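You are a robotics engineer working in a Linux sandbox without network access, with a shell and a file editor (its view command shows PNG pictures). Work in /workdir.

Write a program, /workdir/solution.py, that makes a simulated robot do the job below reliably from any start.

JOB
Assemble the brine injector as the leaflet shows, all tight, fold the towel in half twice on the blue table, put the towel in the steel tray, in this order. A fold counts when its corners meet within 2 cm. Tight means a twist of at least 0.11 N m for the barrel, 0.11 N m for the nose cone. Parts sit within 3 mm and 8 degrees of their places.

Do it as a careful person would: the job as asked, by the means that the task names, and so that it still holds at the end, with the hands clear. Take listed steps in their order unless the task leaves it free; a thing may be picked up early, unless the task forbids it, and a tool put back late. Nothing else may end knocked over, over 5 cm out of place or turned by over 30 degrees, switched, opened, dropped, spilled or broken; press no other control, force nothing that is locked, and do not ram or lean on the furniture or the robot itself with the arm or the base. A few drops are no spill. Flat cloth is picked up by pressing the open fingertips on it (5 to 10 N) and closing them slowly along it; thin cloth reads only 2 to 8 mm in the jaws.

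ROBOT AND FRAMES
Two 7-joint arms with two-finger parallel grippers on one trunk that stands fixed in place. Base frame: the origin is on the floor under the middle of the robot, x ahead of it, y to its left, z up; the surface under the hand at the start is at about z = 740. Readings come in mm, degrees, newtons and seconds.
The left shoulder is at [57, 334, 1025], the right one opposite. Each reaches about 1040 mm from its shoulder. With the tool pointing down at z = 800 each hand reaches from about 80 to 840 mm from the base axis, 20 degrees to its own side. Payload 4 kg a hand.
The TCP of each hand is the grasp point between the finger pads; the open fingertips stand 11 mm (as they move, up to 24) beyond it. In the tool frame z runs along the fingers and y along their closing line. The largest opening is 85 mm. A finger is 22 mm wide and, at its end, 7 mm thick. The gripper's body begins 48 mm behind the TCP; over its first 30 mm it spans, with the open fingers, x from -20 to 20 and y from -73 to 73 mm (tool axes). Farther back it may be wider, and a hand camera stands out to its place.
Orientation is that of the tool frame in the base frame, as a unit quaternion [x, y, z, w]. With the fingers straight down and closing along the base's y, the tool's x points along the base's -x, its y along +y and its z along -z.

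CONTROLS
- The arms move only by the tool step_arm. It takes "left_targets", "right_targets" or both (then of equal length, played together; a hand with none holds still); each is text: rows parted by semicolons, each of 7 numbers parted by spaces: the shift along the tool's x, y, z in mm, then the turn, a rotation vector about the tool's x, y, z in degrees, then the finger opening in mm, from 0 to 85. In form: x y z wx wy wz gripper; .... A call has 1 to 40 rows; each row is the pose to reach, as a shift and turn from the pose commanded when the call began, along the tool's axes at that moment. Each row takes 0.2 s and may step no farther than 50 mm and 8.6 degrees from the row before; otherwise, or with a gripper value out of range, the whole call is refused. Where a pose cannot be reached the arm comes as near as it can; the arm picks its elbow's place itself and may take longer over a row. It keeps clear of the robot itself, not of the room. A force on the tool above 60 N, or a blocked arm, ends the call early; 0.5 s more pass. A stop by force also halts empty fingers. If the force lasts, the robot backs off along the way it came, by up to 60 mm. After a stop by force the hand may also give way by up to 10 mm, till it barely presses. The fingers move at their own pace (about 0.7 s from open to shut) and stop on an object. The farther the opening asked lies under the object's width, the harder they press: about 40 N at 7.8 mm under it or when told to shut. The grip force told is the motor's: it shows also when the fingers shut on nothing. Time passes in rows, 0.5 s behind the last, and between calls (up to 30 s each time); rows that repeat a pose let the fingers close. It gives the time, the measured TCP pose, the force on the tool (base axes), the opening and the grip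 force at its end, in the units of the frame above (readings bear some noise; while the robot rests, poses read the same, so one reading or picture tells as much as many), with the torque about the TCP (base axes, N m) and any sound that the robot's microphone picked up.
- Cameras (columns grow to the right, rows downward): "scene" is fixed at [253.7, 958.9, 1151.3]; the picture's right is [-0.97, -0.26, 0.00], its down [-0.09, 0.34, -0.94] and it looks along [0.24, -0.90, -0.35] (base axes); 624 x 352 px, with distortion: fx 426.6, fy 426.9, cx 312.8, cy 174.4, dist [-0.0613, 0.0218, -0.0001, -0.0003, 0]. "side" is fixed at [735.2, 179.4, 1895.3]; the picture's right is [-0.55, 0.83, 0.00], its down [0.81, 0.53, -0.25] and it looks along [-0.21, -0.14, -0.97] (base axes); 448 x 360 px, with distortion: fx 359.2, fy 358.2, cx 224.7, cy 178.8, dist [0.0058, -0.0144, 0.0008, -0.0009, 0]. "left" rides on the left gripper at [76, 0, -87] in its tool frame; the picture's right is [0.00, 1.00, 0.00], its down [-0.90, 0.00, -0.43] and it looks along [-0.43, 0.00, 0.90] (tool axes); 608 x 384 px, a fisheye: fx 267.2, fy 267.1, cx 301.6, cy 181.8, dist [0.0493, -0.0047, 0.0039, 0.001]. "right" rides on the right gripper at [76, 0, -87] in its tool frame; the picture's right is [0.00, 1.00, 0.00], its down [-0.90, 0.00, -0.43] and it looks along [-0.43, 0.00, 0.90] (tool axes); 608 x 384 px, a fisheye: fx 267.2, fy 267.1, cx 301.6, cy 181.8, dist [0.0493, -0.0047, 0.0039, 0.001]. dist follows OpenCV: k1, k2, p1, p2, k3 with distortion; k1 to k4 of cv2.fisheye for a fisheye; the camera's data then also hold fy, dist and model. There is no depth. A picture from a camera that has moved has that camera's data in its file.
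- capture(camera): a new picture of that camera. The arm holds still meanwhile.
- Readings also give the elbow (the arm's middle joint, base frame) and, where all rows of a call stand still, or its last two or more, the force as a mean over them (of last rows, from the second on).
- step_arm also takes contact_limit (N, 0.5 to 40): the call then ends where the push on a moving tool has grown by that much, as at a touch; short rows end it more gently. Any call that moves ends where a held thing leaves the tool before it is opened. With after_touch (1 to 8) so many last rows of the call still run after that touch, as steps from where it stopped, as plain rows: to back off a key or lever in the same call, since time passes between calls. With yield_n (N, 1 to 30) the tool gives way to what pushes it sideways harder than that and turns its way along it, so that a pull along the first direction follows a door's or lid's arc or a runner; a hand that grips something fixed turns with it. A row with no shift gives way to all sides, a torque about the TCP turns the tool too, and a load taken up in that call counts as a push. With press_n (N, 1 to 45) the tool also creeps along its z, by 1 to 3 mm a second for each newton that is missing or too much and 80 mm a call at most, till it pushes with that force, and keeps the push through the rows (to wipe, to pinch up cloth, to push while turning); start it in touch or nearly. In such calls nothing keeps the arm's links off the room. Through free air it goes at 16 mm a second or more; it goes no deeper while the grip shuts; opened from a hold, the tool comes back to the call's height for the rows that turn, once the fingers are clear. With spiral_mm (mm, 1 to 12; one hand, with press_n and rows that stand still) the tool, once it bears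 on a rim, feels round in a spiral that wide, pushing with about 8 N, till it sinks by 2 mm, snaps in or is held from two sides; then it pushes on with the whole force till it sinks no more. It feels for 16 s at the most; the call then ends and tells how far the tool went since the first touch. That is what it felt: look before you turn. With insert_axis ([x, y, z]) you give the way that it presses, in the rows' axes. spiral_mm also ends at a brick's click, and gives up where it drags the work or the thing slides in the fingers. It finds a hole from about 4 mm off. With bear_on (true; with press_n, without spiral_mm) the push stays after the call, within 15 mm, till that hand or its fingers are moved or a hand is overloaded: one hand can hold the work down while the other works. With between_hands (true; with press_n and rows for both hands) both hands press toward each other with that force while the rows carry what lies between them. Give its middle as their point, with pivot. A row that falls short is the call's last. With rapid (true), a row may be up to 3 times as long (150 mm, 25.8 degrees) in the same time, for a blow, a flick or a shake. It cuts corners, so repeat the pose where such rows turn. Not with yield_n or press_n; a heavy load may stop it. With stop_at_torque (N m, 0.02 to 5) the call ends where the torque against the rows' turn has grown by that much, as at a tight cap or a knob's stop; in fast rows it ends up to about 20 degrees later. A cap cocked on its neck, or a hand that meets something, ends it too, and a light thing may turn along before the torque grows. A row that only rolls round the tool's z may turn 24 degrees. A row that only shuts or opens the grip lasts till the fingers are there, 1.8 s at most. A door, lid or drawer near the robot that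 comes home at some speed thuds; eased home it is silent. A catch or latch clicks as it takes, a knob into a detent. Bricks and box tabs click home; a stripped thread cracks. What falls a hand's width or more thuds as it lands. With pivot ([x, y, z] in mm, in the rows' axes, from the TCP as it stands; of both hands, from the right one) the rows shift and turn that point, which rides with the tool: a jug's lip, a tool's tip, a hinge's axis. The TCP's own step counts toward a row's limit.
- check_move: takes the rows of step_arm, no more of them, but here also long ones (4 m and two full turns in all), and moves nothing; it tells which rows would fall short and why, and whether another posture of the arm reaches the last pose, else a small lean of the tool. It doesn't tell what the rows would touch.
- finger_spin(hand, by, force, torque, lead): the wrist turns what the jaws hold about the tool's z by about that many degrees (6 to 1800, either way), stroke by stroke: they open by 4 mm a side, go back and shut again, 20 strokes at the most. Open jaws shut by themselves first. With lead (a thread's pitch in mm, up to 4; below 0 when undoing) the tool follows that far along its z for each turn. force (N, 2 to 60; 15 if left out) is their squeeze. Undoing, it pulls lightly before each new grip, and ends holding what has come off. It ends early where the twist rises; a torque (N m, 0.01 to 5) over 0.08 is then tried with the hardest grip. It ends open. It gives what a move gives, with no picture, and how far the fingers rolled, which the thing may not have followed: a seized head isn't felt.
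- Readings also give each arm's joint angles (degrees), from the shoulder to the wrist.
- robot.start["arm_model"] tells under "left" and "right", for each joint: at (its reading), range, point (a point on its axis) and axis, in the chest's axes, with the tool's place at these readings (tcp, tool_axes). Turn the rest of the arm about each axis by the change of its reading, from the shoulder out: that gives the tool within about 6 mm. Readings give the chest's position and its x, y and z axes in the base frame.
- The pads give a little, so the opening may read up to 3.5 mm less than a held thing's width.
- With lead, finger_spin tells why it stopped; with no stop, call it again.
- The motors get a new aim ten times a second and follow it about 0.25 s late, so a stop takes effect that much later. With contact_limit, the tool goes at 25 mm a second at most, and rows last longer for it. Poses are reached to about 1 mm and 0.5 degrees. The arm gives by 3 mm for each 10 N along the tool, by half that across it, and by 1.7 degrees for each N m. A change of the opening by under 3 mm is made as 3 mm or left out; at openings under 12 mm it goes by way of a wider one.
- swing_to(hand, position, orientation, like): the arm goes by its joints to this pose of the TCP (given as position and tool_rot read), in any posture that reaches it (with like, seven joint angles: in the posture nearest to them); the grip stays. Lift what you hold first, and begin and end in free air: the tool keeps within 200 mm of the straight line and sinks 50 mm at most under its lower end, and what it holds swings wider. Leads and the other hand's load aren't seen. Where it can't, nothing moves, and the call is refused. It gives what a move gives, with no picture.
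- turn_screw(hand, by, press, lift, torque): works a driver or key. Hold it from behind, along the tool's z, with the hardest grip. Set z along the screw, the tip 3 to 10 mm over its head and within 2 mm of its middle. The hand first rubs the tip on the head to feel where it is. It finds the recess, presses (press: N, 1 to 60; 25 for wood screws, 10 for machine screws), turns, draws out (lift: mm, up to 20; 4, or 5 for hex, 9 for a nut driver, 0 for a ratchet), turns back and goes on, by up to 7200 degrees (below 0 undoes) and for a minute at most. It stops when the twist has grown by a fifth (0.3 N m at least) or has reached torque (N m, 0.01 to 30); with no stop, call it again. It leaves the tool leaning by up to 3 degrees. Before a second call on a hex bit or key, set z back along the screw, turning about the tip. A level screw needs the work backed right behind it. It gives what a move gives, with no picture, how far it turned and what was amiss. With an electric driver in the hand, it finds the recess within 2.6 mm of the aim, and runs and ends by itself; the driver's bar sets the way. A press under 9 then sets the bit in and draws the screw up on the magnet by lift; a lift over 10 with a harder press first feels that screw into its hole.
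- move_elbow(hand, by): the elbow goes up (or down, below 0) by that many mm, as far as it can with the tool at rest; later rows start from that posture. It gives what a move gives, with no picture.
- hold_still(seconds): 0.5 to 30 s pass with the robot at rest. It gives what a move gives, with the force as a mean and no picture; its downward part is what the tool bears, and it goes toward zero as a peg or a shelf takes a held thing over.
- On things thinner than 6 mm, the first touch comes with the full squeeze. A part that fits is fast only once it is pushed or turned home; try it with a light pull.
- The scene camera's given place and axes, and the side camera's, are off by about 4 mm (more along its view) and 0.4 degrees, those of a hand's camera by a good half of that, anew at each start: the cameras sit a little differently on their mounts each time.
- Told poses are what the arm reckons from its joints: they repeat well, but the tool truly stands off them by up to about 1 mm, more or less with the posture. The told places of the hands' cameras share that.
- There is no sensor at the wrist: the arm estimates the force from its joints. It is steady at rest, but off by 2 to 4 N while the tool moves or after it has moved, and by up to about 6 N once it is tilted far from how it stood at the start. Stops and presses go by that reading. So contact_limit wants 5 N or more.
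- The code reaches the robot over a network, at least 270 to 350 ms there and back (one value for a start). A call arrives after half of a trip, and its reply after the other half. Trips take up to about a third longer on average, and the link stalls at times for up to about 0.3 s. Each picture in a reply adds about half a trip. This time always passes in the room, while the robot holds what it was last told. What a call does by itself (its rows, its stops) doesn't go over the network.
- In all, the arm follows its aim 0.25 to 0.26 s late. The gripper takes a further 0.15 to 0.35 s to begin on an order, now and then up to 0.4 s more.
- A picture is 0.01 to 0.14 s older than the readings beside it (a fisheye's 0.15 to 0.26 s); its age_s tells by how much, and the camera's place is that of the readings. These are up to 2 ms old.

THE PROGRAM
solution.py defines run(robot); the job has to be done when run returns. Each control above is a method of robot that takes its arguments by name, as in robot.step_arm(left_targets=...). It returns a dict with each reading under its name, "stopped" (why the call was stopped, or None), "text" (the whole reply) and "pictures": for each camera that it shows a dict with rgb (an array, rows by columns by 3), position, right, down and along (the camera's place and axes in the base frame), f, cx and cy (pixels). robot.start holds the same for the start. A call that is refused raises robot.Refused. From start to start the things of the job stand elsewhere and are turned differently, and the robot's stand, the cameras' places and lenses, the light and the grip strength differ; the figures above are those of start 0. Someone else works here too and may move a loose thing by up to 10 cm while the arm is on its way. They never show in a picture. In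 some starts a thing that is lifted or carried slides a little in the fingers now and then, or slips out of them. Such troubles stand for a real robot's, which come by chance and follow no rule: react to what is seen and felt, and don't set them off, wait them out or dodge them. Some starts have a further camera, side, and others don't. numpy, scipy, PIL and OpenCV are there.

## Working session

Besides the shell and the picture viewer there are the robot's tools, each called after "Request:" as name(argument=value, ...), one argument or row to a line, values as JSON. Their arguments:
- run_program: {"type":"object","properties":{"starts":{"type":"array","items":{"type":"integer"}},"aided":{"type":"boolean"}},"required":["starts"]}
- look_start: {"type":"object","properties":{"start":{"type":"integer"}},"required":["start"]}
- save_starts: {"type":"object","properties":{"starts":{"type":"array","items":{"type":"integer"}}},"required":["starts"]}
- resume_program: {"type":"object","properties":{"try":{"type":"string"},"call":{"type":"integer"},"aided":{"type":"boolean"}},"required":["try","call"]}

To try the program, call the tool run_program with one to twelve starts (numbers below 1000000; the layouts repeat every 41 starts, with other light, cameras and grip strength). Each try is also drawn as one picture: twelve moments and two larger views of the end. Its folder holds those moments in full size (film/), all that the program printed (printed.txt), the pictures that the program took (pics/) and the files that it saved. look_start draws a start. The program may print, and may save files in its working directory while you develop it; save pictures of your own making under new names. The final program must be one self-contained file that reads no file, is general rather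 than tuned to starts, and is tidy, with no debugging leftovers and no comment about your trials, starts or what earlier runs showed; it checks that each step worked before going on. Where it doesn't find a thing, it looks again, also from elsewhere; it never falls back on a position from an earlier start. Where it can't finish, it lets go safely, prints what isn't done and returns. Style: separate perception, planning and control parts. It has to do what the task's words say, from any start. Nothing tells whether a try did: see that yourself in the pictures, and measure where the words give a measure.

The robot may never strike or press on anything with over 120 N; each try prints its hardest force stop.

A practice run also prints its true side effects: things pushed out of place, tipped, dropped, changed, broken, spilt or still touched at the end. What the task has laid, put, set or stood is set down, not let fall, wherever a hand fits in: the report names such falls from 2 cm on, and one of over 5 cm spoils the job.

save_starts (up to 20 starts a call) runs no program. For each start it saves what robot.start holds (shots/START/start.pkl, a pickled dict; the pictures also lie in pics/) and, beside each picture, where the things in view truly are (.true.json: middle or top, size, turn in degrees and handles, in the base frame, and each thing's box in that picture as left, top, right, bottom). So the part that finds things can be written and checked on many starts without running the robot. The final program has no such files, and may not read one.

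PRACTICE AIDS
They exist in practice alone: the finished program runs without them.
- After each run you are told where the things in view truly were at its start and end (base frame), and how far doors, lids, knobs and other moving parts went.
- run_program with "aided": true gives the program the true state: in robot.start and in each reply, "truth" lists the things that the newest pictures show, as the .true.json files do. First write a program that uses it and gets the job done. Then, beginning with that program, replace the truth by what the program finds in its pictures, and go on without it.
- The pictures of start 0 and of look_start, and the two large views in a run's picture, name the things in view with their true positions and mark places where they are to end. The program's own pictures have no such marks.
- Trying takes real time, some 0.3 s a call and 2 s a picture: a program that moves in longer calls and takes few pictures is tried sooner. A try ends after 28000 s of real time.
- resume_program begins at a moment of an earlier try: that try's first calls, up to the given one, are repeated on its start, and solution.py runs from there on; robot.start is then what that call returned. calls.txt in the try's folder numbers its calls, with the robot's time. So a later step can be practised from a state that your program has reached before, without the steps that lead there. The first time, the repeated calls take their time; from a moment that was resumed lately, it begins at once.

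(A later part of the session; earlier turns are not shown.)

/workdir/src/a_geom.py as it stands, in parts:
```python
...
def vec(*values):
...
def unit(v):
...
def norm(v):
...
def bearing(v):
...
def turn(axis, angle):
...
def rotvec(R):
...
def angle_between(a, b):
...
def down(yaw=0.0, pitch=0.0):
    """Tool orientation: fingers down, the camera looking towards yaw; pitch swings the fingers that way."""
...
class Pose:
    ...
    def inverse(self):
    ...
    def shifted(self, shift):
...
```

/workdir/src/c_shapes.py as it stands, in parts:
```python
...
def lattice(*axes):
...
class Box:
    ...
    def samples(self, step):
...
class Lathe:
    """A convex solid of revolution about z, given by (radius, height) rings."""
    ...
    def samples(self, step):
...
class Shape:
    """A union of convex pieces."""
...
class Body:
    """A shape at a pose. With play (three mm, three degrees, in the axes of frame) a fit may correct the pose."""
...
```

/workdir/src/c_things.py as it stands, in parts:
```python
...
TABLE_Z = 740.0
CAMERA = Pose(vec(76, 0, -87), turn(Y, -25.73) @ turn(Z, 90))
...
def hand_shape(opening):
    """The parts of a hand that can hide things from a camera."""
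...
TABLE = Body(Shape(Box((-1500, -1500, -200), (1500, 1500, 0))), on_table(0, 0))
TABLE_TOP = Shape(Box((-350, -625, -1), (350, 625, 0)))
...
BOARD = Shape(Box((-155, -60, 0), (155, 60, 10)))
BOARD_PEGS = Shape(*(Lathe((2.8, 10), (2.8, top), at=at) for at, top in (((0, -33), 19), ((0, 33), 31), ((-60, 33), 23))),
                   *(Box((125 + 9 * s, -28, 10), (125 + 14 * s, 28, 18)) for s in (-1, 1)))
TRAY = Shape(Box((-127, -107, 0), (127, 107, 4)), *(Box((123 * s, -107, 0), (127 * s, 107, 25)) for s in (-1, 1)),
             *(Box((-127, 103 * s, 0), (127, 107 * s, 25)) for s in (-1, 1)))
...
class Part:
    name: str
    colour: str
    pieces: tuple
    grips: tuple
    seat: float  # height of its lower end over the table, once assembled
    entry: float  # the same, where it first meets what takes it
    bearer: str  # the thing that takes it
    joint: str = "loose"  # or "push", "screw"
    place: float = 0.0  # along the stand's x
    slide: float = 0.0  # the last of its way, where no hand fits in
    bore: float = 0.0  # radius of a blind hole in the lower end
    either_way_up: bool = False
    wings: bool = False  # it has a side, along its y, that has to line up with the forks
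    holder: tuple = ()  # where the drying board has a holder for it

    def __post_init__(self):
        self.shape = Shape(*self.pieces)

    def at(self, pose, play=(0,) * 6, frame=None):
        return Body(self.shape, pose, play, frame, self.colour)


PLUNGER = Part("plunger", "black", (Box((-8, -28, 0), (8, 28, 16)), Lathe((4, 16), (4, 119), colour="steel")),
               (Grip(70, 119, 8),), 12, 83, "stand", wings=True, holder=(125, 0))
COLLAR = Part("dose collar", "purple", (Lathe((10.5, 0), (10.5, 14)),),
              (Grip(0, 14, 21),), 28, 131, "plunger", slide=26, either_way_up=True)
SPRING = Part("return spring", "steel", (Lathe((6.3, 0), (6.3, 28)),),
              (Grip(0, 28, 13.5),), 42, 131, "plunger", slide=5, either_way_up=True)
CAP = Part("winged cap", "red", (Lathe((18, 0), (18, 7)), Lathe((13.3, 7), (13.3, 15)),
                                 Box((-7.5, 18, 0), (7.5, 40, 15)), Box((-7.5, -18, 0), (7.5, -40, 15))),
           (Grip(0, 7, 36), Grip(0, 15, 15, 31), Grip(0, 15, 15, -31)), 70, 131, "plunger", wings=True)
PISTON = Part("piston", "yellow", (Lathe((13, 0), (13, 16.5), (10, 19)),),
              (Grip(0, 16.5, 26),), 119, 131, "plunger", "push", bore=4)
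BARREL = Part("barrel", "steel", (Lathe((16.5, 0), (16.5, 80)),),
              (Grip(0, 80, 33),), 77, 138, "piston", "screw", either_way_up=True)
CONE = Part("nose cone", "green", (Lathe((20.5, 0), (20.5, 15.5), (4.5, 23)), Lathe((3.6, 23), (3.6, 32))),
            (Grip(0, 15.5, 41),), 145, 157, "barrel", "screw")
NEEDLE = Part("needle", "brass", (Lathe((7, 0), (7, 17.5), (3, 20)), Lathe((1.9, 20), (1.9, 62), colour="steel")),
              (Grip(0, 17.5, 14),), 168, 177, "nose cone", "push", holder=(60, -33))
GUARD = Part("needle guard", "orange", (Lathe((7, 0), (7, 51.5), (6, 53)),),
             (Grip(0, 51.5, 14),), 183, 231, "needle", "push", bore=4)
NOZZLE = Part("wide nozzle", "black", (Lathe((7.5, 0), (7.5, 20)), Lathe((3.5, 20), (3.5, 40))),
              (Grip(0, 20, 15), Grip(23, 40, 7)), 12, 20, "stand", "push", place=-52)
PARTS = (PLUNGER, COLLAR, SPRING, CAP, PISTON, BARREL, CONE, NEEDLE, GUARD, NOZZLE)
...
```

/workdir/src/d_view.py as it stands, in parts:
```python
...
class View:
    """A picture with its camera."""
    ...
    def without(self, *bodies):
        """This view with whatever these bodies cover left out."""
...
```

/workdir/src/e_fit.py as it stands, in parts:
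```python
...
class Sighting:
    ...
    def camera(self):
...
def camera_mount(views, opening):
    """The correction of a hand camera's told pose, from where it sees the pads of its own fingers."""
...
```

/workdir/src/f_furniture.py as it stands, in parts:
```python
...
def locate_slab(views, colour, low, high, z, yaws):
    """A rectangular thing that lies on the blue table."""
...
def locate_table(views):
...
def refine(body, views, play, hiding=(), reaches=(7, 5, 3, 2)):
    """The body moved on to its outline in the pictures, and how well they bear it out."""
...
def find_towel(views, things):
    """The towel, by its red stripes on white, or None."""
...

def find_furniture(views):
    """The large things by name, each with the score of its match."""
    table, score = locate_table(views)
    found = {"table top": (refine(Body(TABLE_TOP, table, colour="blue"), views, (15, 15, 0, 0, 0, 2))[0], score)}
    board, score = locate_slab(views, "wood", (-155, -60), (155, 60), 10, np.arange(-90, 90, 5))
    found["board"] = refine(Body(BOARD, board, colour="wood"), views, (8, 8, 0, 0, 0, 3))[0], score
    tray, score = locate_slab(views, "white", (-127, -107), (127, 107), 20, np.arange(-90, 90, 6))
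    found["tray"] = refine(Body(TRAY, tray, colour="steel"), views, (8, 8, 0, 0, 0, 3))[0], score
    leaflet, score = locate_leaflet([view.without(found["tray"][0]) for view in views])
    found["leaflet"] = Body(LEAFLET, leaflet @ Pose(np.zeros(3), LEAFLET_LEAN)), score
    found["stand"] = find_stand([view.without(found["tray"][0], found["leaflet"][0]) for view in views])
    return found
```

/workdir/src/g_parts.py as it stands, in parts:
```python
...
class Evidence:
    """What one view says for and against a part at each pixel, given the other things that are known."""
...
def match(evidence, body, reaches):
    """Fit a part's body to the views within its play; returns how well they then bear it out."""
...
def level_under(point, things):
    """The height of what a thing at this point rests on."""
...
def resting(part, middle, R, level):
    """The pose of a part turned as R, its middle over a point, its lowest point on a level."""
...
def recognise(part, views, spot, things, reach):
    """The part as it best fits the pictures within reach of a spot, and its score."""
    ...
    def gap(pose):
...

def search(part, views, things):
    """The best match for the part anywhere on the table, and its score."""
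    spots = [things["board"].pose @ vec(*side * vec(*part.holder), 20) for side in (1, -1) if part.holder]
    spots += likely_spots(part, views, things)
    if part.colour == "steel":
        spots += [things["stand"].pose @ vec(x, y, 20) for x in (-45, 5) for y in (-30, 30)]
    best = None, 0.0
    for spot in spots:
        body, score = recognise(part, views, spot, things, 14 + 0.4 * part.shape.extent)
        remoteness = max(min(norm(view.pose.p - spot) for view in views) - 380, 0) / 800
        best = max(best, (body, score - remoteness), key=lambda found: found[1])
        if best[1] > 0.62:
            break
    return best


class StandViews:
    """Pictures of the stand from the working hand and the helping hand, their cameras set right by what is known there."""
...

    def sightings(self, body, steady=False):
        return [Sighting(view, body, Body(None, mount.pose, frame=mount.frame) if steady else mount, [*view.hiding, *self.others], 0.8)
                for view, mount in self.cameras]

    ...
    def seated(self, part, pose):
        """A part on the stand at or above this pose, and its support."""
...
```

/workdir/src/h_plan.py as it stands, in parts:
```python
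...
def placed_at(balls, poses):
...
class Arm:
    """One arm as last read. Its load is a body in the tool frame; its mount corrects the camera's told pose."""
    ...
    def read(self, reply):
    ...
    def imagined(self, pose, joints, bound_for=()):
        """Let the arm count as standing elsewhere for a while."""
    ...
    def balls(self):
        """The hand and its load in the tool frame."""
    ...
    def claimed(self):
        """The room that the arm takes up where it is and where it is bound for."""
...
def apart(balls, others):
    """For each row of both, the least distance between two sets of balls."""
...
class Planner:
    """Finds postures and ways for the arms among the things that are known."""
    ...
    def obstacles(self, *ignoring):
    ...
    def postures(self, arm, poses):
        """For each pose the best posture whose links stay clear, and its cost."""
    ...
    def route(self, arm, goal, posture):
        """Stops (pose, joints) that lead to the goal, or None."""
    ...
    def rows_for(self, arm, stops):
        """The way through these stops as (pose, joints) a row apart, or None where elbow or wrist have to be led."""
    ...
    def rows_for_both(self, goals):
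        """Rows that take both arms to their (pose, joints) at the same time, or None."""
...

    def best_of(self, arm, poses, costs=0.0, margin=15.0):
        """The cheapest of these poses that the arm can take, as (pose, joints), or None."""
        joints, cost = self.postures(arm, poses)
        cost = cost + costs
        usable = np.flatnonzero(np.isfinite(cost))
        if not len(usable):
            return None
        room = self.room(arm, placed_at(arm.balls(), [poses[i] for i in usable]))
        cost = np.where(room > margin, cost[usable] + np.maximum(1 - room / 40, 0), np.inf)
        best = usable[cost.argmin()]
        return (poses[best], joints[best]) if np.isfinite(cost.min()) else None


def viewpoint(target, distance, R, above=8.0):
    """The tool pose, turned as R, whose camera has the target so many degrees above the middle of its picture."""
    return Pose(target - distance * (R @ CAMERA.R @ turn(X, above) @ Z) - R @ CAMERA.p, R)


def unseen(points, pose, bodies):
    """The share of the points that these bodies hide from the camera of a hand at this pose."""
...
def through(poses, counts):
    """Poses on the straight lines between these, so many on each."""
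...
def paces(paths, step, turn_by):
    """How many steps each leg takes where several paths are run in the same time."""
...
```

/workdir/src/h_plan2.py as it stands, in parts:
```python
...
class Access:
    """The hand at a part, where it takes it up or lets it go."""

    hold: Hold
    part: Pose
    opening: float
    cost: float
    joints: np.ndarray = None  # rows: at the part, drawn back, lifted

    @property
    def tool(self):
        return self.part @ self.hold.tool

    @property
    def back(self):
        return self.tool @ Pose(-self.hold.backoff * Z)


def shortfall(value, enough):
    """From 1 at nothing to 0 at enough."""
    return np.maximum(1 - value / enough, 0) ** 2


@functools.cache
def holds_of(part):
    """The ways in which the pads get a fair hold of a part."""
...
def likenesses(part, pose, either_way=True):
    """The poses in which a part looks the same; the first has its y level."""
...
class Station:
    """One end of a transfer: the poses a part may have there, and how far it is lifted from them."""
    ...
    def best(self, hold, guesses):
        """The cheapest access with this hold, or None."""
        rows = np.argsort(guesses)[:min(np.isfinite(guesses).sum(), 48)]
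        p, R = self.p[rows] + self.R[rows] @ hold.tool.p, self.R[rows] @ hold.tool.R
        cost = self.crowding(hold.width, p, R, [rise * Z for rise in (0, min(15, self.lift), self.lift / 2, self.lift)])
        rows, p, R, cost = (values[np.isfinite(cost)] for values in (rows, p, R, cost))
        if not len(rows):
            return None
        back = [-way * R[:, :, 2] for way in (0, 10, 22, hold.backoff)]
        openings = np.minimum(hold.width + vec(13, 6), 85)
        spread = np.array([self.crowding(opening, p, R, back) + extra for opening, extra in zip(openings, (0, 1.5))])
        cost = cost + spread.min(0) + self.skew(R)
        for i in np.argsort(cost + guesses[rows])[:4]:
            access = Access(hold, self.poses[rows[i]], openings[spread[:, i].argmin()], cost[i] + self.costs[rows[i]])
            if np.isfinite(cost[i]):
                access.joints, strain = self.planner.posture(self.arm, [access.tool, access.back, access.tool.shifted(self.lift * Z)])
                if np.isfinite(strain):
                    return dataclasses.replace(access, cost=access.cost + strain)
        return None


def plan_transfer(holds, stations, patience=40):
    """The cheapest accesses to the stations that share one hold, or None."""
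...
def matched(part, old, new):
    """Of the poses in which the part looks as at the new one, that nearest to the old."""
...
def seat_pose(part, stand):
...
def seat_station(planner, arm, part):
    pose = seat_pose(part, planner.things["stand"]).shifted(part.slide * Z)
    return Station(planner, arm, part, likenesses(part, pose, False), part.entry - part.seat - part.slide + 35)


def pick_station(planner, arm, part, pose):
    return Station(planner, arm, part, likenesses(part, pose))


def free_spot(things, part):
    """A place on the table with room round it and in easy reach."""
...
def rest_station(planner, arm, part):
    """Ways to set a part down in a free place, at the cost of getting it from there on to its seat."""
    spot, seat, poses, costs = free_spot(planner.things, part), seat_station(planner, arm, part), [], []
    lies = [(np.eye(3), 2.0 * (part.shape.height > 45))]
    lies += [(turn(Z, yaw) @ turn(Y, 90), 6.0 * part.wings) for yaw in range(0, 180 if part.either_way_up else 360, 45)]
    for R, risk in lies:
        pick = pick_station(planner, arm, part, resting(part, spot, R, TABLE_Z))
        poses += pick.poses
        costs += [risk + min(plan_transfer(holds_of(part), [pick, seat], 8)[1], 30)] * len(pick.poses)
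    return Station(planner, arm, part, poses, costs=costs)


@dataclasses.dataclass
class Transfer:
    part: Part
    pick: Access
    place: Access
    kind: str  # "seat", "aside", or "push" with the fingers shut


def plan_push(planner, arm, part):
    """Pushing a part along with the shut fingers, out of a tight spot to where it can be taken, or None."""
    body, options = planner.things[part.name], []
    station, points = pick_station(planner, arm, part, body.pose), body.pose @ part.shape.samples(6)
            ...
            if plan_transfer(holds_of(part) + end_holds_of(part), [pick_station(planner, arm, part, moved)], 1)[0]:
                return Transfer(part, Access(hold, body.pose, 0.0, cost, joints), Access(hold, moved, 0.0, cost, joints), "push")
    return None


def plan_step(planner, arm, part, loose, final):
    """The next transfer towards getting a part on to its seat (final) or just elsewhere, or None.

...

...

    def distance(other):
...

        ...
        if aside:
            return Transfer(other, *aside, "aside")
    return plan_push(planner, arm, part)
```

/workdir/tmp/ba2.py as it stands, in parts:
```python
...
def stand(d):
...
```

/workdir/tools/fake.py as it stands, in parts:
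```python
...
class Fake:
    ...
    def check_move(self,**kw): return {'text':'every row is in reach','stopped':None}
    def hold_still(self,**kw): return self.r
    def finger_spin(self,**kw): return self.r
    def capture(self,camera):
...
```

```bash
cd /workdir; mkdir -p bak; tar czf bak/src_0430.tgz src exp; python - <<'E'
import re
def sub(f, old, new, count=1):
    s=open(f).read(); assert s.count(old)>=1, (f, old); open(f,'w').write(s.replace(old,new,count))
# things: least score
sub('src/c_things.py','''    holder: tuple = ()  # where the drying board has a holder for it
''','''    holder: tuple = ()  # where the drying board has a holder for it
    least_score: float = 0.42  # of a match that counts as seeing it
''')
sub('src/c_things.py','wings=True, holder=(125, 0))','wings=True, holder=(125, 0), least_score=0.27)')
sub('src/c_things.py','slide=5, either_way_up=True)','slide=5, either_way_up=True, least_score=0.38)')
sub('src/c_things.py','"piston", "screw", either_way_up=True)','"piston", "screw", either_way_up=True, least_score=0.18)')
# furniture
sub('src/f_furniture.py','''def find_furniture(views):
    """The large things by name, each with the score of its match."""
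    table, score = locate_table(views)
    found = {"table top": (refine(Body(TABLE_TOP, table, colour="blue"), views, (15, 15, 0, 0, 0, 2))[0], score)}
    board, score = locate_slab(views, "wood", (-155, -60), (155, 60), 10, np.arange(-90, 90, 5))
    found["board"] = refine(Body(BOARD, board, colour="wood"), views, (8, 8, 0, 0, 0, 3))[0], score
    tray, score = locate_slab(views, "white", (-127, -107), (127, 107), 20, np.arange(-90, 90, 6))
    found["tray"] = refine(Body(TRAY, tray, colour="steel"), views, (8, 8, 0, 0, 0, 3))[0], score
''','''def find_board(views):
    board, score = locate_slab(views, "wood", (-155, -60), (155, 60), 10, np.arange(-90, 90, 5))
    return refine(Body(BOARD, board, colour="wood"), views, (8, 8, 0, 0, 0, 3))[0], score


def find_tray(views):
    tray, score = locate_slab(views, "white", (-127, -107), (127, 107), 20, np.arange(-90, 90, 6))
    return refine(Body(TRAY, tray, colour="steel"), views, (8, 8, 0, 0, 0, 3))[0], score


def find_furniture(views):
    """The large things by name, each with the score of its match."""
    table, score = locate_table(views)
    found = {"table top": (refine(Body(TABLE_TOP, table, colour="blue"), views, (15, 15, 0, 0, 0, 2))[0], score),
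             "board": find_board(views), "tray": find_tray(views)}
''')
# search with doubts
sub('src/g_parts.py','''def search(part, views, things):
    """The best match for the part anywhere on the table, and its score."""''','''def search(part, views, things, doubt):
    """The best match for the part anywhere on the table, and its score less the doubt of its place."""''')
sub('src/g_parts.py','''        best = max(best, (body, score - remoteness), key=lambda found: found[1])
''','''        if body:
            best = max(best, (body, score - remoteness - doubt(body)), key=lambda found: found[1])
''')
sub('src/g_parts.py','''    def sightings(self, body, steady=False):''','''    def mouth(self, part):
        """Where the part's lower end first meets what takes it."""
        return self.target.pose @ (vec(part.place, 0, part.entry) if part.bearer == "stand" else self.target.shape.height * Z)

    def sightings(self, body, steady=False):''')
# planner choices
s=open('src/h_plan.py').read()
a=s.index('    def best_of(self'); b=s.index('def viewpoint(')
s=s[:a]+'''    def choices(self, arm, poses, costs=0.0, margin=15.0):
        """The cheapest few of these poses that the arm can take and that differ from each other, as (pose, joints)."""
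        joints, cost = self.postures(arm, poses)
        room = self.room(arm, placed_at(arm.balls(), poses))
        cost = np.where(room > margin, cost + costs + np.maximum(1 - room / 40, 0), np.inf)
        chosen = []
        while len(chosen) < 4 and np.isfinite(cost.min()):
            chosen.append((poses[cost.argmin()], joints[cost.argmin()]))
            cost[[max(chosen[-1][0].gap(pose)) < 40 for pose in poses]] = np.inf
        return chosen


'''+s[b:]
open('src/h_plan.py','w').write(s)
# access lift
sub('src/h_plan2.py','''    opening: float
    cost: float
    joints''','''    opening: float
    lift: float
    cost: float
    joints''')
sub('src/h_plan2.py','''        return self.tool @ Pose(-self.hold.backoff * Z)
''','''        return self.tool @ Pose(-self.hold.backoff * Z)

    @property
    def over(self):
        return self.tool.shifted(self.lift * Z)

    @property
    def stops(self):
        return list(zip((self.tool, self.back, self.over), self.joints))
''')
sub('src/h_plan2.py','openings[spread[:, i].argmin()], cost[i] + self.costs[rows[i]])','openings[spread[:, i].argmin()], self.lift, cost[i] + self.costs[rows[i]])')
sub('src/h_plan2.py','[access.tool, access.back, access.tool.shifted(self.lift * Z)]','[access.tool, access.back, access.over]')
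sub('src/h_plan2.py','''    return Station(planner, arm, part, likenesses(part, pose))
''','''    """A part that is on its way on to its seat has to be lifted right off."""
    above = pose @ part.shape.middle - seat_pose(part, planner.things["stand"]) @ part.shape.middle
    threaded = norm(above[:2]) < 6 and above[2] > -4
    return Station(planner, arm, part, likenesses(part, pose), 40 + threaded * max(part.entry - part.seat - above[2], 0))
''')
sub('src/h_plan2.py','''    """Ways to set a part down in a free place, at the cost of getting it from there on to its seat."""
    spot, seat, poses, costs = free_spot(planner.things, part), seat_station(planner, arm, part), [], []
''','''    """Ways to set a part down in a free place, at what it costs the first arm to get it from there on to its seat."""
    spot, seat, poses, costs = free_spot(planner.things, part), seat_station(planner, planner.arms[0], part), [], []
''')
sub('src/h_plan2.py','pick = pick_station(planner, arm, part, resting(part, spot, R, TABLE_Z))','pick = pick_station(planner, seat.arm, part, resting(part, spot, R, TABLE_Z))')
sub('src/h_plan2.py','Access(hold, body.pose, 0.0, cost, joints), Access(hold, moved, 0.0, cost, joints), "push")','*(Access(hold, pose, 0.0, 70, cost, joints) for pose in (body.pose, moved)), "push")')
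sub('src/h_plan2.py','''class Transfer:
    part: Part''','''class Transfer:
    arm: Arm
    part: Part''')
s=open('src/h_plan2.py').read().replace('Transfer(part,','Transfer(arm, part,').replace('Transfer(other,','Transfer(arm, other,'); open('src/h_plan2.py','w').write(s)
E
cat > src/i_control.py <<'E'


# ---------------------------------------------------------------------------
# Control: moves and pictures
# ---------------------------------------------------------------------------

class Trouble(Exception):
    """A step did not go as planned."""


class Rig:
    """The robot, with its two arms and what is known of the things round it."""

    def __init__(self, robot):
        self.robot, self.reply = robot, robot.start
        self.left, self.right = self.arms = Arm(robot.start, "left"), Arm(robot.start, "right")
        self.things = {"table": TABLE}
        self.planner = Planner(self.arms, self.things)
        self.table_colours, self.clicks = {}, 0
        self.chance = np.random.default_rng(0)

    def call(self, control, **arguments):
        """Use one of the robot's controls. Returns why it was stopped, or None."""
        try:
            self.reply = getattr(self.robot, control)(**arguments)
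        except self.robot.Refused as refusal:
            raise Trouble(f"{control} was refused: {refusal}") from None
        self.clicks += "click" in self.reply["text"]
        for arm in self.arms:
            arm.read(self.reply)
        for arm in self.arms:
            if arm.load and (arm.width < 2 or "left the tool" in str(self.reply["stopped"])):
                arm.load = None
                raise Trouble(f"the {arm.name} hand lost what it held")
        return self.reply["stopped"]

    def view(self, arm, picture):
        view = View(picture, self.table_colours.get(arm.name))
        self.table_colours.setdefault(arm.name, view.table_colour)
        view.pose = view.pose @ arm.mount
        view.hiding = [Body(hand_shape(a.width), a.pose) for a in self.arms]
        return view

    def look(self, arm):
        return self.view(arm, self.robot.capture(camera=arm.name)["pictures"][arm.name])

    @contextlib.contextmanager
    def avoiding(self, body):
        """Keep the arms out of a room whose contents are not known yet."""
        self.things["unknown"] = body
        try:
            yield
        finally:
            del self.things["unknown"]

    @staticmethod
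    def rows(arm, track):
        steps = [(arm.pose.inverse() @ pose, opening) for pose, opening in track]
        return "; ".join(" ".join(f"{value:.2f}" for value in (*step.p, *rotvec(step.R), opening)) for step, opening in steps)

    def play(self, tracks, **options):
        """Run rows of (pose, opening), given for each arm that moves. Returns why they were stopped, or None."""
        for first in range(0, len(next(iter(tracks.values()))), 40):
            targets = {}
            for arm, track in tracks.items():
                targets[arm.name + "_targets"] = self.rows(arm, track[first:first + 40])
                arm.opening = track[first:first + 40][-1][1]
            stopped = self.call("step_arm", **targets, **options)
            if stopped:
                return stopped
        return None

    def in_reach(self, tracks):
        targets = {arm.name + "_targets": self.rows(arm, track[::-math.ceil(len(track) / 40)][::-1]) for arm, track in tracks.items()}
        try:
            text = self.robot.check_move(**targets)["text"]
        except self.robot.Refused:
            return False
        return "every row is in reach" in text and "fall short" not in text

    def glide(self, ways, openings):
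        """Run each arm through its rows of (pose, joints), if they are in reach; tells whether it was done."""
        tracks = {arm: [(pose, openings.get(arm, arm.opening) if i > len(way) - 4 else arm.opening)
                        for i, (pose, _) in enumerate(way + way[-1:])] for arm, way in ways.items()}
        if not self.in_reach(tracks):
            return False
        stopped = self.play(tracks)
        if stopped:
            raise Trouble(f"an arm was stopped on its way: {stopped}")
        return all(max(arm.pose.gap(way[-1][0])) < 5 for arm, way in ways.items())

    def follow(self, paths, step=35.0, rest=1, **options):
        """Move each arm on straight lines through the poses of its path, all in the same time."""
        paths = {arm: [arm.pose, *path] for arm, path in paths.items()}
        counts = paces(paths.values(), step, 7.5)
        return self.play({arm: [(pose, arm.opening) for pose in through(path, counts) + path[-1:] * rest]
                          for arm, path in paths.items()}, **options)

    def line(self, arm, *path, **options):
        return self.follow({arm: path}, **options)

    def feel(self, arm, goal, step=1.5, limit=6.0):
        """Move slowly towards the goal; tells whether something was touched on the way."""
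        return bool(self.line(arm, goal, step=step, rest=0, contact_limit=limit))

    def creep(self, arm, goal, slow=8.0):
        """The same over a longer way, only the last of it slowly."""
        return self.feel(arm, goal.shifted(slow * unit(arm.pose.p - goal.p)), 5, 8) or self.feel(arm, goal)

    def set_opening(self, arm, opening, pace=85.0):
        count = max(1, math.ceil(abs(opening - arm.width) / pace))
        self.play({arm: [(arm.pose, value) for value in np.linspace(min(arm.width, 85), opening, count + 1)[1:]]})

    def travel(self, arm, goal, opening):
        """Go through free air to a (pose, joints), round whatever is known to stand in the way."""
        stops, before = self.planner.route(arm, *goal), arm.pose
        if stops is None:
            raise Trouble(f"the {arm.name} arm has no clear way to {goal[0].p.round()}")
        rows = self.planner.rows_for(arm, stops)
        if rows and self.glide({arm: rows}, {arm: opening}):
            return
        for pose, joints in stops if arm.pose is before else self.planner.route(arm, *goal) or [goal]:
            if max(arm.pose.gap(pose)) > 0.3 and self.call(
                    "swing_to", hand=arm.name, position=pose.p.tolist(), like=joints.tolist(),
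                    orientation=Rotation.from_matrix(pose.R).as_quat().tolist()):
                raise Trouble(f"the {arm.name} arm was stopped on its way: {self.reply['stopped']}")
        if abs(opening - arm.opening) > 2:
            self.set_opening(arm, opening)

    def travel_both(self, goals, openings):
        """Take both arms to their (pose, joints), at once or in an order that leaves each a way; tells whether there was one."""
        rows = self.planner.rows_for_both(goals)
        if rows and self.glide(rows, openings):
            return True
        for first, second in itertools.permutations(self.arms):
            if self.planner.route(first, *goals[first]):
                with first.imagined(*goals[first]):
                    possible = self.planner.route(second, *goals[second])
                if possible:
                    for arm in (first, second):
                        self.travel(arm, goals[arm], openings.get(arm, arm.opening))
                    return True
        return False

    def other(self, arm):
        return self.right if arm is self.left else self.left

    def choices(self, arm, poses, costs=0.0):
        """The cheapest few of these poses as (pose, joints), wherever the other arm is now."""
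        return Planner([arm], self.things).choices(arm, poses, costs)

    def lead(self, arm, goals, opening, places, ahead=(), stay=False):
        """Take an arm to the first of these (pose, joints) that it gets to, and the other to one of its places.

        The places, poses with their costs, keep clear of the stops ahead too. With stay it moves only if it has to."""
        other = self.other(arm)
        for goal in goals:
            with arm.imagined(*goal, ahead):
                free = stay and apart(arm.claimed()[None], other.claimed()[None])[0] > 25
            if free and self.planner.route(arm, *goal):
                return self.travel(arm, goal, opening)
            with arm.imagined(*goal, ahead):
                spots = self.planner.choices(other, *places, 25)
            if any(self.travel_both({arm: goal, other: spot}, {arm: opening}) for spot in spots):
                return None
        raise Trouble(f"the {arm.name} arm has no way to where it is needed")

    def aside(self, arm, spot):
        """Places for an idle arm, out of the way to a spot and out of its picture."""
        side, yaw = arm.kinematics.outward, bearing(-arm.pose.R[:, 0] + arm.pose.R[:, 2])
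        places = lattice((-90, -170), (350, 420), (1060, 1110), range(-90, 91, 30))
        x, y = np.clip(spot[0], 420, 560), side * np.clip(side * spot[1], -330, 200)
        poses = [Pose(vec(x + dx, y + side * dy, z), down(yaw + dyaw)) for dx, dy, z, dyaw in places]
        return poses, np.abs(places - places[3]).sum(1) / 150

    def let_go(self):
        """Lower whatever is still held till it bears on something, open the fingers and raise them."""
        for arm in self.arms:
            with contextlib.suppress(Trouble):
                if arm.opening == 0 and arm.width > 0.9:
                    self.feel(arm, arm.pose.shifted((TABLE_Z + 25 - arm.pose.p[2]) * Z), 4)
                    arm.load = None
                    self.set_opening(arm, min(arm.width + 12, 85), 4)
                if arm.pose.p[2] < TABLE_Z + 280:
                    drawn_back = arm.pose @ Pose(-45 * Z)
                    self.line(arm, drawn_back, drawn_back.shifted(60 * Z), step=5, contact_limit=10)
E
cat > src/j_scout.py <<'E'


# ---------------------------------------------------------------------------
# Control: looking for things
# ---------------------------------------------------------------------------

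class Scout:
    """Finds the things with the hands' cameras."""

    SEARCH_ORDER = (CAP, CONE, PISTON, COLLAR, GUARD, NEEDLE, PLUNGER, NOZZLE, BARREL, SPRING)

    def __init__(self, rig):
        self.rig, self.things = rig, rig.things
        self.doubted = []

    def overview(self):
        """Find the large things from high up; returns the views."""
        rig = self.rig
        views = [rig.view(arm, rig.robot.start["pictures"][arm.name]) for arm in rig.arms]
        table, _ = locate_table(views)

        def over(y):
            places = lattice((-30, -80, -130, -200), (160, 180, 200), (-20, -30))
            return [Pose(table.p + (dx, y, 325), down(yaw, pitch)) for dx, yaw, pitch in places], np.arange(len(places)) / 12

        for left, right in ((330, -170), (130, -370), (450, -20)):
            with rig.avoiding(Body(Shape(Box((0, -600, 0), (340, 500, 265))), table)):
                rig.lead(rig.left, rig.choices(rig.left, *over(left)), 85, over(right))
            views += [rig.look(arm) for arm in rig.arms]
            for i, arm in enumerate(rig.arms if len(views) == 4 else ()):
                arm.mount = camera_mount(views[i::2], arm.width)
                for view in views[i::2]:
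                    view.pose = view.pose @ arm.mount
            found = find_furniture(views)
            missing = [name for name, (_, score) in found.items() if score < 0.45]
            if not missing:
                self.things.update({name: body for name, (body, _) in found.items()})
                return views
        raise Trouble(f"the {missing[0]} is not to be found")

    def survey(self):
        """Find everything that the job needs."""
        rig, things = self.rig, self.things
        far = self.overview()
        table, middle = things["table top"].pose, things["stand"].pose @ vec(-10, 0, 35)
        with rig.avoiding(Body(Shape(Box((-340, -130, 0), (300, 615, 135))), table)):
            views = [self.look_down(table @ vec(x, 360, 0), 300) for x in (20, -130, -270)]
            for yaw in (230, 130):
                places = lattice((240, 265, 290), yaw + vec(-15, 0, 15), (-15, 0, 15))
                poses = [viewpoint(middle, distance, down(*angles)) for distance, *angles in places]
                views.append(self.look_from(rig.left, poses, places[:, 0] / 40))
        things["stand"], _ = refine(things["stand"], views[-2:], (5, 5, 1.5, 0, 0, 2), reaches=(5, 3, 2, 1.5))
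        things["towel"] = find_towel(views + far[2:], things) or self.hunt_towel()
        for part in self.SEARCH_ORDER:
            body, score = search(part, views + far[2:3], things, self.doubt)
            if score > 0.7 * part.least_score:
                things[part.name] = body
        for part in self.SEARCH_ORDER:
            if part.name not in things:
                self.hunt(part, things["board"].middle)
        self.note_pegs()

    def note_pegs(self):
        """The board's holders; it looks the same from both ends, but the plunger stands at one of them."""
        pose = self.things["board"].pose
        turned = (pose.inverse() @ self.things[PLUNGER.name].middle)[0] < 0
        self.things["pegs"] = Body(BOARD_PEGS, pose @ Pose(np.zeros(3), turn(Z, 180 * turned)))

    def look_from(self, arm, poses, costs, opening=85):
        rig = self.rig
        rig.lead(arm, rig.choices(arm, poses, costs), opening, rig.aside(rig.other(arm), poses[costs.argmin()].p), stay=True)
        return rig.look(arm)

    def look_down(self, spot, distance):
        """A view from above of the table round a spot."""
        places = lattice(distance + vec(0, 40, 80), (120, 150, 180, 210, 240), range(-50, 11, 10))
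        poses = [viewpoint(vec(*spot[:2], TABLE_Z), far, down(*angles), 14) for far, *angles in places]
        costs = np.abs(places - (distance, 180, -10)) @ (1 / vec(60, 30, 20))
        return self.look_from(self.rig.left if spot[1] > -60 else self.rig.right, poses, costs)

    def close_look(self, arm, part, other_pose):
        """A near and open view of a part, that makes a good pair with one from another pose of the hand."""
        body = self.things[part.name]
        places = lattice((170, 210, 260), range(0, 360, 20), (0, -20, 20, -40, -60))
        poses = [viewpoint(body.middle, distance, down(*angles), 4) for distance, *angles in places]
        points = body.pose @ body.shape.samples(15)
        screens = [other for other in self.rig.planner.obstacles(part.name, "table", "board", "pegs")
                   if other.distance(body.middle[None])[0] < 120]
        costs = [6 * unseen(points[::max(1, len(points) // 12)], pose, screens) + other_pose.gap(pose)[1] / 60
                 + abs(angle_between(pose @ CAMERA.p - body.middle, other_pose @ CAMERA.p - body.middle) - 45) / 12 for pose in poses]
        variety = 20 * self.doubt(body) * self.rig.chance.random(len(poses))
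        return self.look_from(arm, poses, costs + places[:, 0] / 40 + variety, arm.opening)

    def doubt(self, body):
        """What it counts against a match that closer looks there have shown no such part."""
        return 0.12 * sum(other.shape is body.shape and norm(other.middle - body.middle) < 20 for other in self.doubted)

    def confirm(self, part, views):
        """Set a part's pose by these views, the newest last; if they don't show it there, look for it. Tells which."""
        known = self.things[part.name]
        body, score = recognise(part, views, known.middle, self.things, 12)
        if body:
            score = min(score, match([Evidence(views[-1], part, self.things)], body, (1.5,)))
        if body and score > part.least_score * max(1 - 2 * self.doubt(known), 0.5):
            self.things[part.name] = body
            return True
        self.doubted.append(self.things.pop(part.name))
        self.hunt(part, known.middle)
        return False

    def round_of_views(self, spot, distance):
        """Views of the table, of a spot first and then of all the rest, the nearest first."""
        spots = self.things["table top"].pose @ lattice((-230, -20, 190), (-470, -160, 150, 460), [0])
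        for place in [spot, *sorted(spots, key=lambda place: norm(place - spot))]:
            try:
                view = self.look_down(place, distance)
            except Trouble:
                continue
            yield view

    def hunt(self, part, spot):
        """Look for a part that is not where it was."""
        best, views = (None, 0.0), []
        for view in self.round_of_views(spot, 290):
            views = [*views[-1:], view]
            best = max(best, search(part, views, self.things, self.doubt), key=lambda found: found[1])
            if best[1] > part.least_score + 0.05:
                break
        if best[1] < 0.5 * part.least_score:
            raise Trouble(f"the {part.name} is not to be found")
        self.things[part.name] = best[0]

    def hunt_towel(self):
        for view in self.round_of_views(self.things["table top"].pose @ vec(-200, 0, 0), 400):
            towel = find_towel([view], self.things)
            if towel:
                return towel
        raise Trouble("the towel is not to be found")

    def find_again(self, name, finder):
        """Look where one of the large loose things is now."""
        others = [self.things[other] for other in ("leaflet", "stand", "towel")]
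        for view in self.round_of_views(self.things[name].middle, 380):
            body, score = finder([view.without(*others)])
            if score > 0.55:
                self.things[name] = body
                return
        raise Trouble(f"the {name} is not to be found")
E
cat > src/k_assembly.py <<'E'


# ---------------------------------------------------------------------------
# Control: the injector
# ---------------------------------------------------------------------------

class Assembly:
    """Builds the injector part by part. The left hand works; the right one lends its camera."""

    HOVER = 9.0  # over its mouth, where a held part is looked at
    TORQUE, LEAD = 0.2, 1.5

    def __init__(self, rig, scout):
        self.rig, self.scout, self.things = rig, scout, rig.things
        self.hand, self.helper = rig.arms
        self.loose = list(PARTS)

    def run(self):
        for part in PARTS:
            if level_under(self.things[part.name].middle, self.things) > TABLE_Z + 11:
                self.persist(part, "aside")
        for part in PARTS:
            self.persist(part, "seat")
            self.loose.remove(part)

    def persist(self, part, aim):
        """Move things till this part has been put on its seat, or aside."""
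        for _ in range(10):
            try:
                step = self.approach(part, aim == "seat")
                self.carry_out(step)
                if (step.part, step.kind) == (part, aim):
                    return
            except Trouble as trouble:
                if any(arm.load for arm in self.rig.arms) or any(loose.name in str(trouble) and "found" in str(trouble) for loose in self.loose):
                    raise
                print(f"At the {part.name}: {trouble}")
        raise Trouble(f"the {part.name} could not be fitted")

    def reach(self, arm, stop, opening, ahead):
        """Go to a (pose, joints); the helper gives way where it has to, its camera still turned to the stand."""
        poses, costs = self.rig.aside(self.rig.other(arm), stop[0].p)
        if arm is self.hand:
            places = lattice((-60, -120), (-300, -380, -460), (210, 280), (-75, -90, -105, -120))
            poses = [Pose(self.things["stand"].pose.p + place[:3], down(place[3], -65)) for place in places] + poses
            costs = np.append(np.abs(places - places[1]).sum(1) / 150, costs + 5)
        self.rig.lead(arm, [stop], opening, (poses, costs), ahead, stay=True)

    def next_step(self, part, final):
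        for missing in self.loose:
            if missing.name not in self.things:
                self.scout.hunt(missing, self.hand.pose.p)
        for arm in self.rig.arms:
            step = plan_step(self.rig.planner, arm, part, self.loose, final and arm is self.hand)
            if step:
                return step
        first = self.scout.close_look(self.hand, part, self.hand.pose)
        self.scout.confirm(part, [first, self.scout.close_look(self.hand, part, self.hand.pose)])
        raise Trouble(f"no hand can get at the {part.name}")

    def approach(self, part, final):
        """Plan the next step, and bring the hand in front of what it is to move, as just seen."""
        near_views = {}
        for _ in range(6):
            step = self.next_step(part, final)
            if step.part not in near_views:
                near_views[step.part] = self.scout.close_look(step.arm, step.part, step.pick.back)
            self.reach(step.arm, step.pick.stops[1], step.pick.opening, step.pick.stops)
            if not self.scout.confirm(step.part, [near_views[step.part], self.rig.look(step.arm)]):
                del near_views[step.part]
                continue
            planned, step.pick.part = step.pick.part, matched(step.part, step.pick.part, self.things[step.part.name].pose)
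            middles = [pose @ step.part.shape.middle for pose in (planned, step.pick.part)]
            if norm(middles[1] - middles[0]) < 3.5 and planned.gap(step.pick.part)[1] < 7:
                return step
        raise Trouble(f"the {part.name} does not stay in its place")

    def carry_out(self, step):
        if step.kind == "push":
            return self.push_along(step)
        self.take(step)
        try:
            return self.fit(step.part, step.place) if step.kind == "seat" else self.set_down(step, step.place)
        except Trouble:
            if step.arm.load:
                rest = self.access_now(step.arm, step.pick.hold, rest_station(self.rig.planner, step.arm, step.part))
                self.set_down(step, rest or step.pick)
            raise

    def push_along(self, step):
        rig, arm, shift = self.rig, step.arm, step.place.part.p - step.pick.part.p
        if rig.creep(arm, step.pick.tool) and norm(arm.pose.p - step.pick.tool.p) > 3:
            rig.line(arm, step.pick.back, step=10)
            raise Trouble(f"the fingers did not get behind the {step.part.name}")
        rig.feel(arm, arm.pose.shifted(shift + 4 * unit(shift)), 2.5, 12)
        self.things[step.part.name] = step.part.at(step.place.part)
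        clear = arm.pose.shifted(-3 * unit(shift))
        rig.line(arm, clear, clear.shifted(step.place.lift * Z), step=10)

    def take(self, step):
        rig, arm, pick = self.rig, step.arm, step.pick
        if norm(arm.pose.p - pick.back.p) > 2:
            rig.line(arm, pick.back, rest=0)
        if not rig.creep(arm, pick.tool) or norm(arm.pose.p - pick.tool.p) < 3:
            rig.set_opening(arm, 0)
            if -4 < arm.width - pick.hold.width < 3:
                del self.things[step.part.name]
                arm.load = step.part.at(pick.hold.tool.inverse())
                rig.line(arm, arm.pose.shifted(pick.lift * Z), step=8, rest=0)
                return
        self.release(arm, pick)
        raise Trouble(f"the hand got no hold of the {step.part.name}")

    def release(self, arm, access):
        arm.load = None
        self.rig.set_opening(arm, access.opening, 4)
        self.rig.line(arm, arm.pose @ Pose(-access.hold.backoff * Z), step=10)

    def set_down(self, step, place):
        self.reach(step.arm, place.stops[2], 0, place.stops)
        self.rig.creep(step.arm, place.tool.shifted(-5 * Z), 12)
        self.things[step.part.name] = step.part.at(place.part)
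        self.release(step.arm, place)

    @staticmethod
    def access_now(arm, hold, station):
        """The access to a station with the hold that the hand truly has, or None."""
        accesses, _ = plan_transfer([dataclasses.replace(hold, tool=arm.load.pose.inverse())], [station])
        return accesses and accesses[0]

    def watch_places(self, part, place, variety):
        """Poses from which the helper sees a part enter, square to the working hand's view."""
        held = place.part.shifted((part.depth + self.HOVER) * Z)
        tool = held @ place.hold.tool
        places = lattice((235, 275, 320), range(-150, -29, 15), (-85, -72, -60))
        poses = [viewpoint(held.p, distance, down(*angles), 15) for distance, *angles in places]
        points = np.concatenate([held @ part.shape.samples(15)[::3], held.p + 4 * Lathe.CIRCLE[::6]])
        screens = [Body(hand_shape(place.hold.width), tool), self.things["stand"], self.things["leaflet"]]
        own = unit((tool @ CAMERA.p - held.p) * [1, 1, 0])
        costs = [6 * unseen(points, pose, screens) + 1.5 * (unit((pose.p - held.p) * [1, 1, 0]) @ own) ** 2 for pose in poses]
        return poses, costs + places @ vec(1 / 50, 0, 1 / 30) + variety * self.rig.chance.random(len(poses))

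    def stand_views(self, part, hiding=()):
        return StandViews([self.rig.look(arm) for arm in self.rig.arms], self.things, part.bearer, hiding)

    def fit(self, part, place):
        """Put the held part on its seat and make it fast."""
        rig, hand = self.rig, self.hand
        for attempt in range(4):
            rig.lead(hand, place.stops[2:], 0, self.watch_places(part, place, attempt), place.stops)
            mouth, clicks = self.line_up(part, place), rig.clicks
            if mouth is None:
                place = self.access_now(hand, place.hold, seat_station(rig.planner, hand, part))
                if place is None:
                    raise Trouble(f"the {part.name} has slid too far in the fingers")
            elif self.insert(part, mouth):
                break
        else:
            raise Trouble(f"the {part.name} does not go on")
        if part.joint == "push":
            self.press_home(part, clicks)
        self.release(hand, place)
        seat = mouth.shifted((part.seat - part.entry) * Z)
        if part.joint == "screw":
            self.screw(part, seat)
        self.check(part, seat)

    def bring(self, pose, step, limit=6.0):
        """Move the held part to a pose; tells whether something was touched on the way."""
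        return self.rig.feel(self.hand, pose @ self.hand.load.pose.inverse(), step, limit)

    def line_up(self, part, place):
        """Bring the held part close over what takes it. Returns the pose in which it enters, or None if it has slid."""
        hand, mouth = self.hand, place.part.shifted(part.depth * Z)
        for _ in range(3):
            if self.bring(mouth.shifted(self.HOVER * Z), 5, 8):
                self.rig.line(hand, hand.pose.shifted(self.HOVER * Z))
            seen = self.stand_views(part)
            held, support = seen.held(part, hand.pose @ hand.load.pose, hand.pose)
            if support < 0.3:
                raise Trouble(f"the {part.name} is not to be seen in the fingers")
            hand.load, mouth = part.at(hand.pose.inverse() @ held.pose), Pose(seen.mouth(part), mouth.R)
            if max(place.hold.tool.gap(hand.load.pose.inverse())) > 5:
                return None
            if norm((mouth.p - held.pose.p)[:2]) < 2.5 and mouth.gap(held.pose)[1] < 2.5:
                break
        return mouth

    def insert(self, part, mouth):
        """Lower the held part through its mouth on to its seat; tells whether it got there. If not, it is lifted out."""
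        rig, hand, leeway = self.rig, self.hand, 12 if part.slide else 4.5

        def height():
            return (hand.pose @ hand.load.pose).p[2] - mouth.p[2]

        for level, step in ((5.5, 1.5), (2.5, 1.5), (-5, 1), (8 - part.depth, 4), (-part.depth - 6 * (not part.slide), 1.2)):
            if level > height() - 1 or not self.bring(mouth.shifted(level * Z), step, 5.5 + step / 2):
                continue
            caught = height()
            if caught > leeway - part.depth:
                rig.play({hand: [(hand.pose, 0)] * 2}, press_n=8, spiral_mm=3.5, insert_axis=(-hand.pose.R[2]).tolist())
                mouth = Pose(vec(*(hand.pose @ hand.load.pose).p[:2], mouth.p[2]), mouth.R)
            if height() < leeway - part.depth:
                return True
            if height() > caught - 2:
                break
        if part.slide and height() < leeway - part.depth:
            return True
        rig.line(hand, hand.pose.shifted((self.HOVER - height()) * Z), step=5)
        return False

    def press_home(self, part, clicks):
        """Press the held part ever harder till it clicks."""
        for force in (18, 28, 38):
            if self.rig.clicks > clicks:
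                return
            self.rig.feel(self.hand, self.hand.pose.shifted(-(3 + force / 3) * Z), 1.2, force)
        if self.rig.clicks == clicks:
            print(f"The {part.name} was pressed with {force} N, but no click was heard")

    def screw(self, part, seat):
        """Take a part that sits on its thread from above, and turn it till it is tight."""
        rig, hand = self.rig, self.hand
        self.things[part.name] = part.at(seat.shifted(2 * Z))
        holds = [hold for hold in holds_of(part) if hold.slant == (0, 0) and abs(hold.tool.p[0]) < 1]
        accesses, _ = plan_transfer(holds, [Station(rig.planner, hand, part, likenesses(part, self.things[part.name].pose, False), 10)])
        if accesses is None:
            raise Trouble(f"the hand can't get over the {part.name}")
        access, turned = accesses[0], 0.0
        rolls = [(access.tool @ Pose(np.zeros(3), turn(Z, roll)), access.joints[0]) for roll in range(0, 360, 45)]
        rig.lead(hand, access.stops[1:2], access.opening, self.watch_places(part, access, 0), rolls, stay=True)
        rig.creep(hand, access.tool)
        for _ in range(6):
            stopped = self.spin(720, self.TORQUE)
            turned += abs(rig.reply["fingers rolled"])
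            if stopped and turned < 300:
                self.spin(-turned - 120, 0.5)
                turned = 0.0
            elif stopped and abs(rig.reply["fingers rolled"]) < 20:
                break
        rig.line(hand, hand.pose.shifted(access.hold.backoff * Z), step=10)
        if not stopped or not turned:
            raise Trouble(f"the {part.name} does not come tight")
        del self.things[part.name]

    def spin(self, angle, torque):
        """Turn what lies between the fingers; tells whether the twist rose to this torque."""
        stopped = self.rig.call("finger_spin", hand=self.hand.name, by=angle, force=15, torque=torque, lead=math.copysign(self.LEAD, angle))
        self.hand.opening = min(self.hand.width, 85)
        return "twist" in str(stopped)

    def check(self, part, seat):
        """See where the part has come to rest. One that has clicked or come tight needs no further proof."""
        body, support = self.stand_views(part, [part.at(seat)]).seated(part, seat)
        if support > 0.3 or part.joint != "loose":
            self.things[part.name] = part.at(body.pose if support > 0.3 else seat)
        if part.joint == "loose" and (support <= 0.3 or body.pose.p[2] > seat.p[2] + 3):
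            raise Trouble(f"the {part.name} is not on its seat")
E
python - <<'E'
def sub(f, old, new, count=1):
    s=open(f).read(); assert s.count(old)>=1, (f, old); open(f,'w').write(s.replace(old,new,count))
sub('/workdir/src/c_things.py','''        self.shape = Shape(*self.pieces)
''','''        self.shape = Shape(*self.pieces)
        self.depth = self.entry - self.seat - self.slide
''')
sub('/workdir/src/h_plan2.py','part.entry - part.seat - part.slide + 35','part.depth + 35')
E
```

```text
(no output)
```

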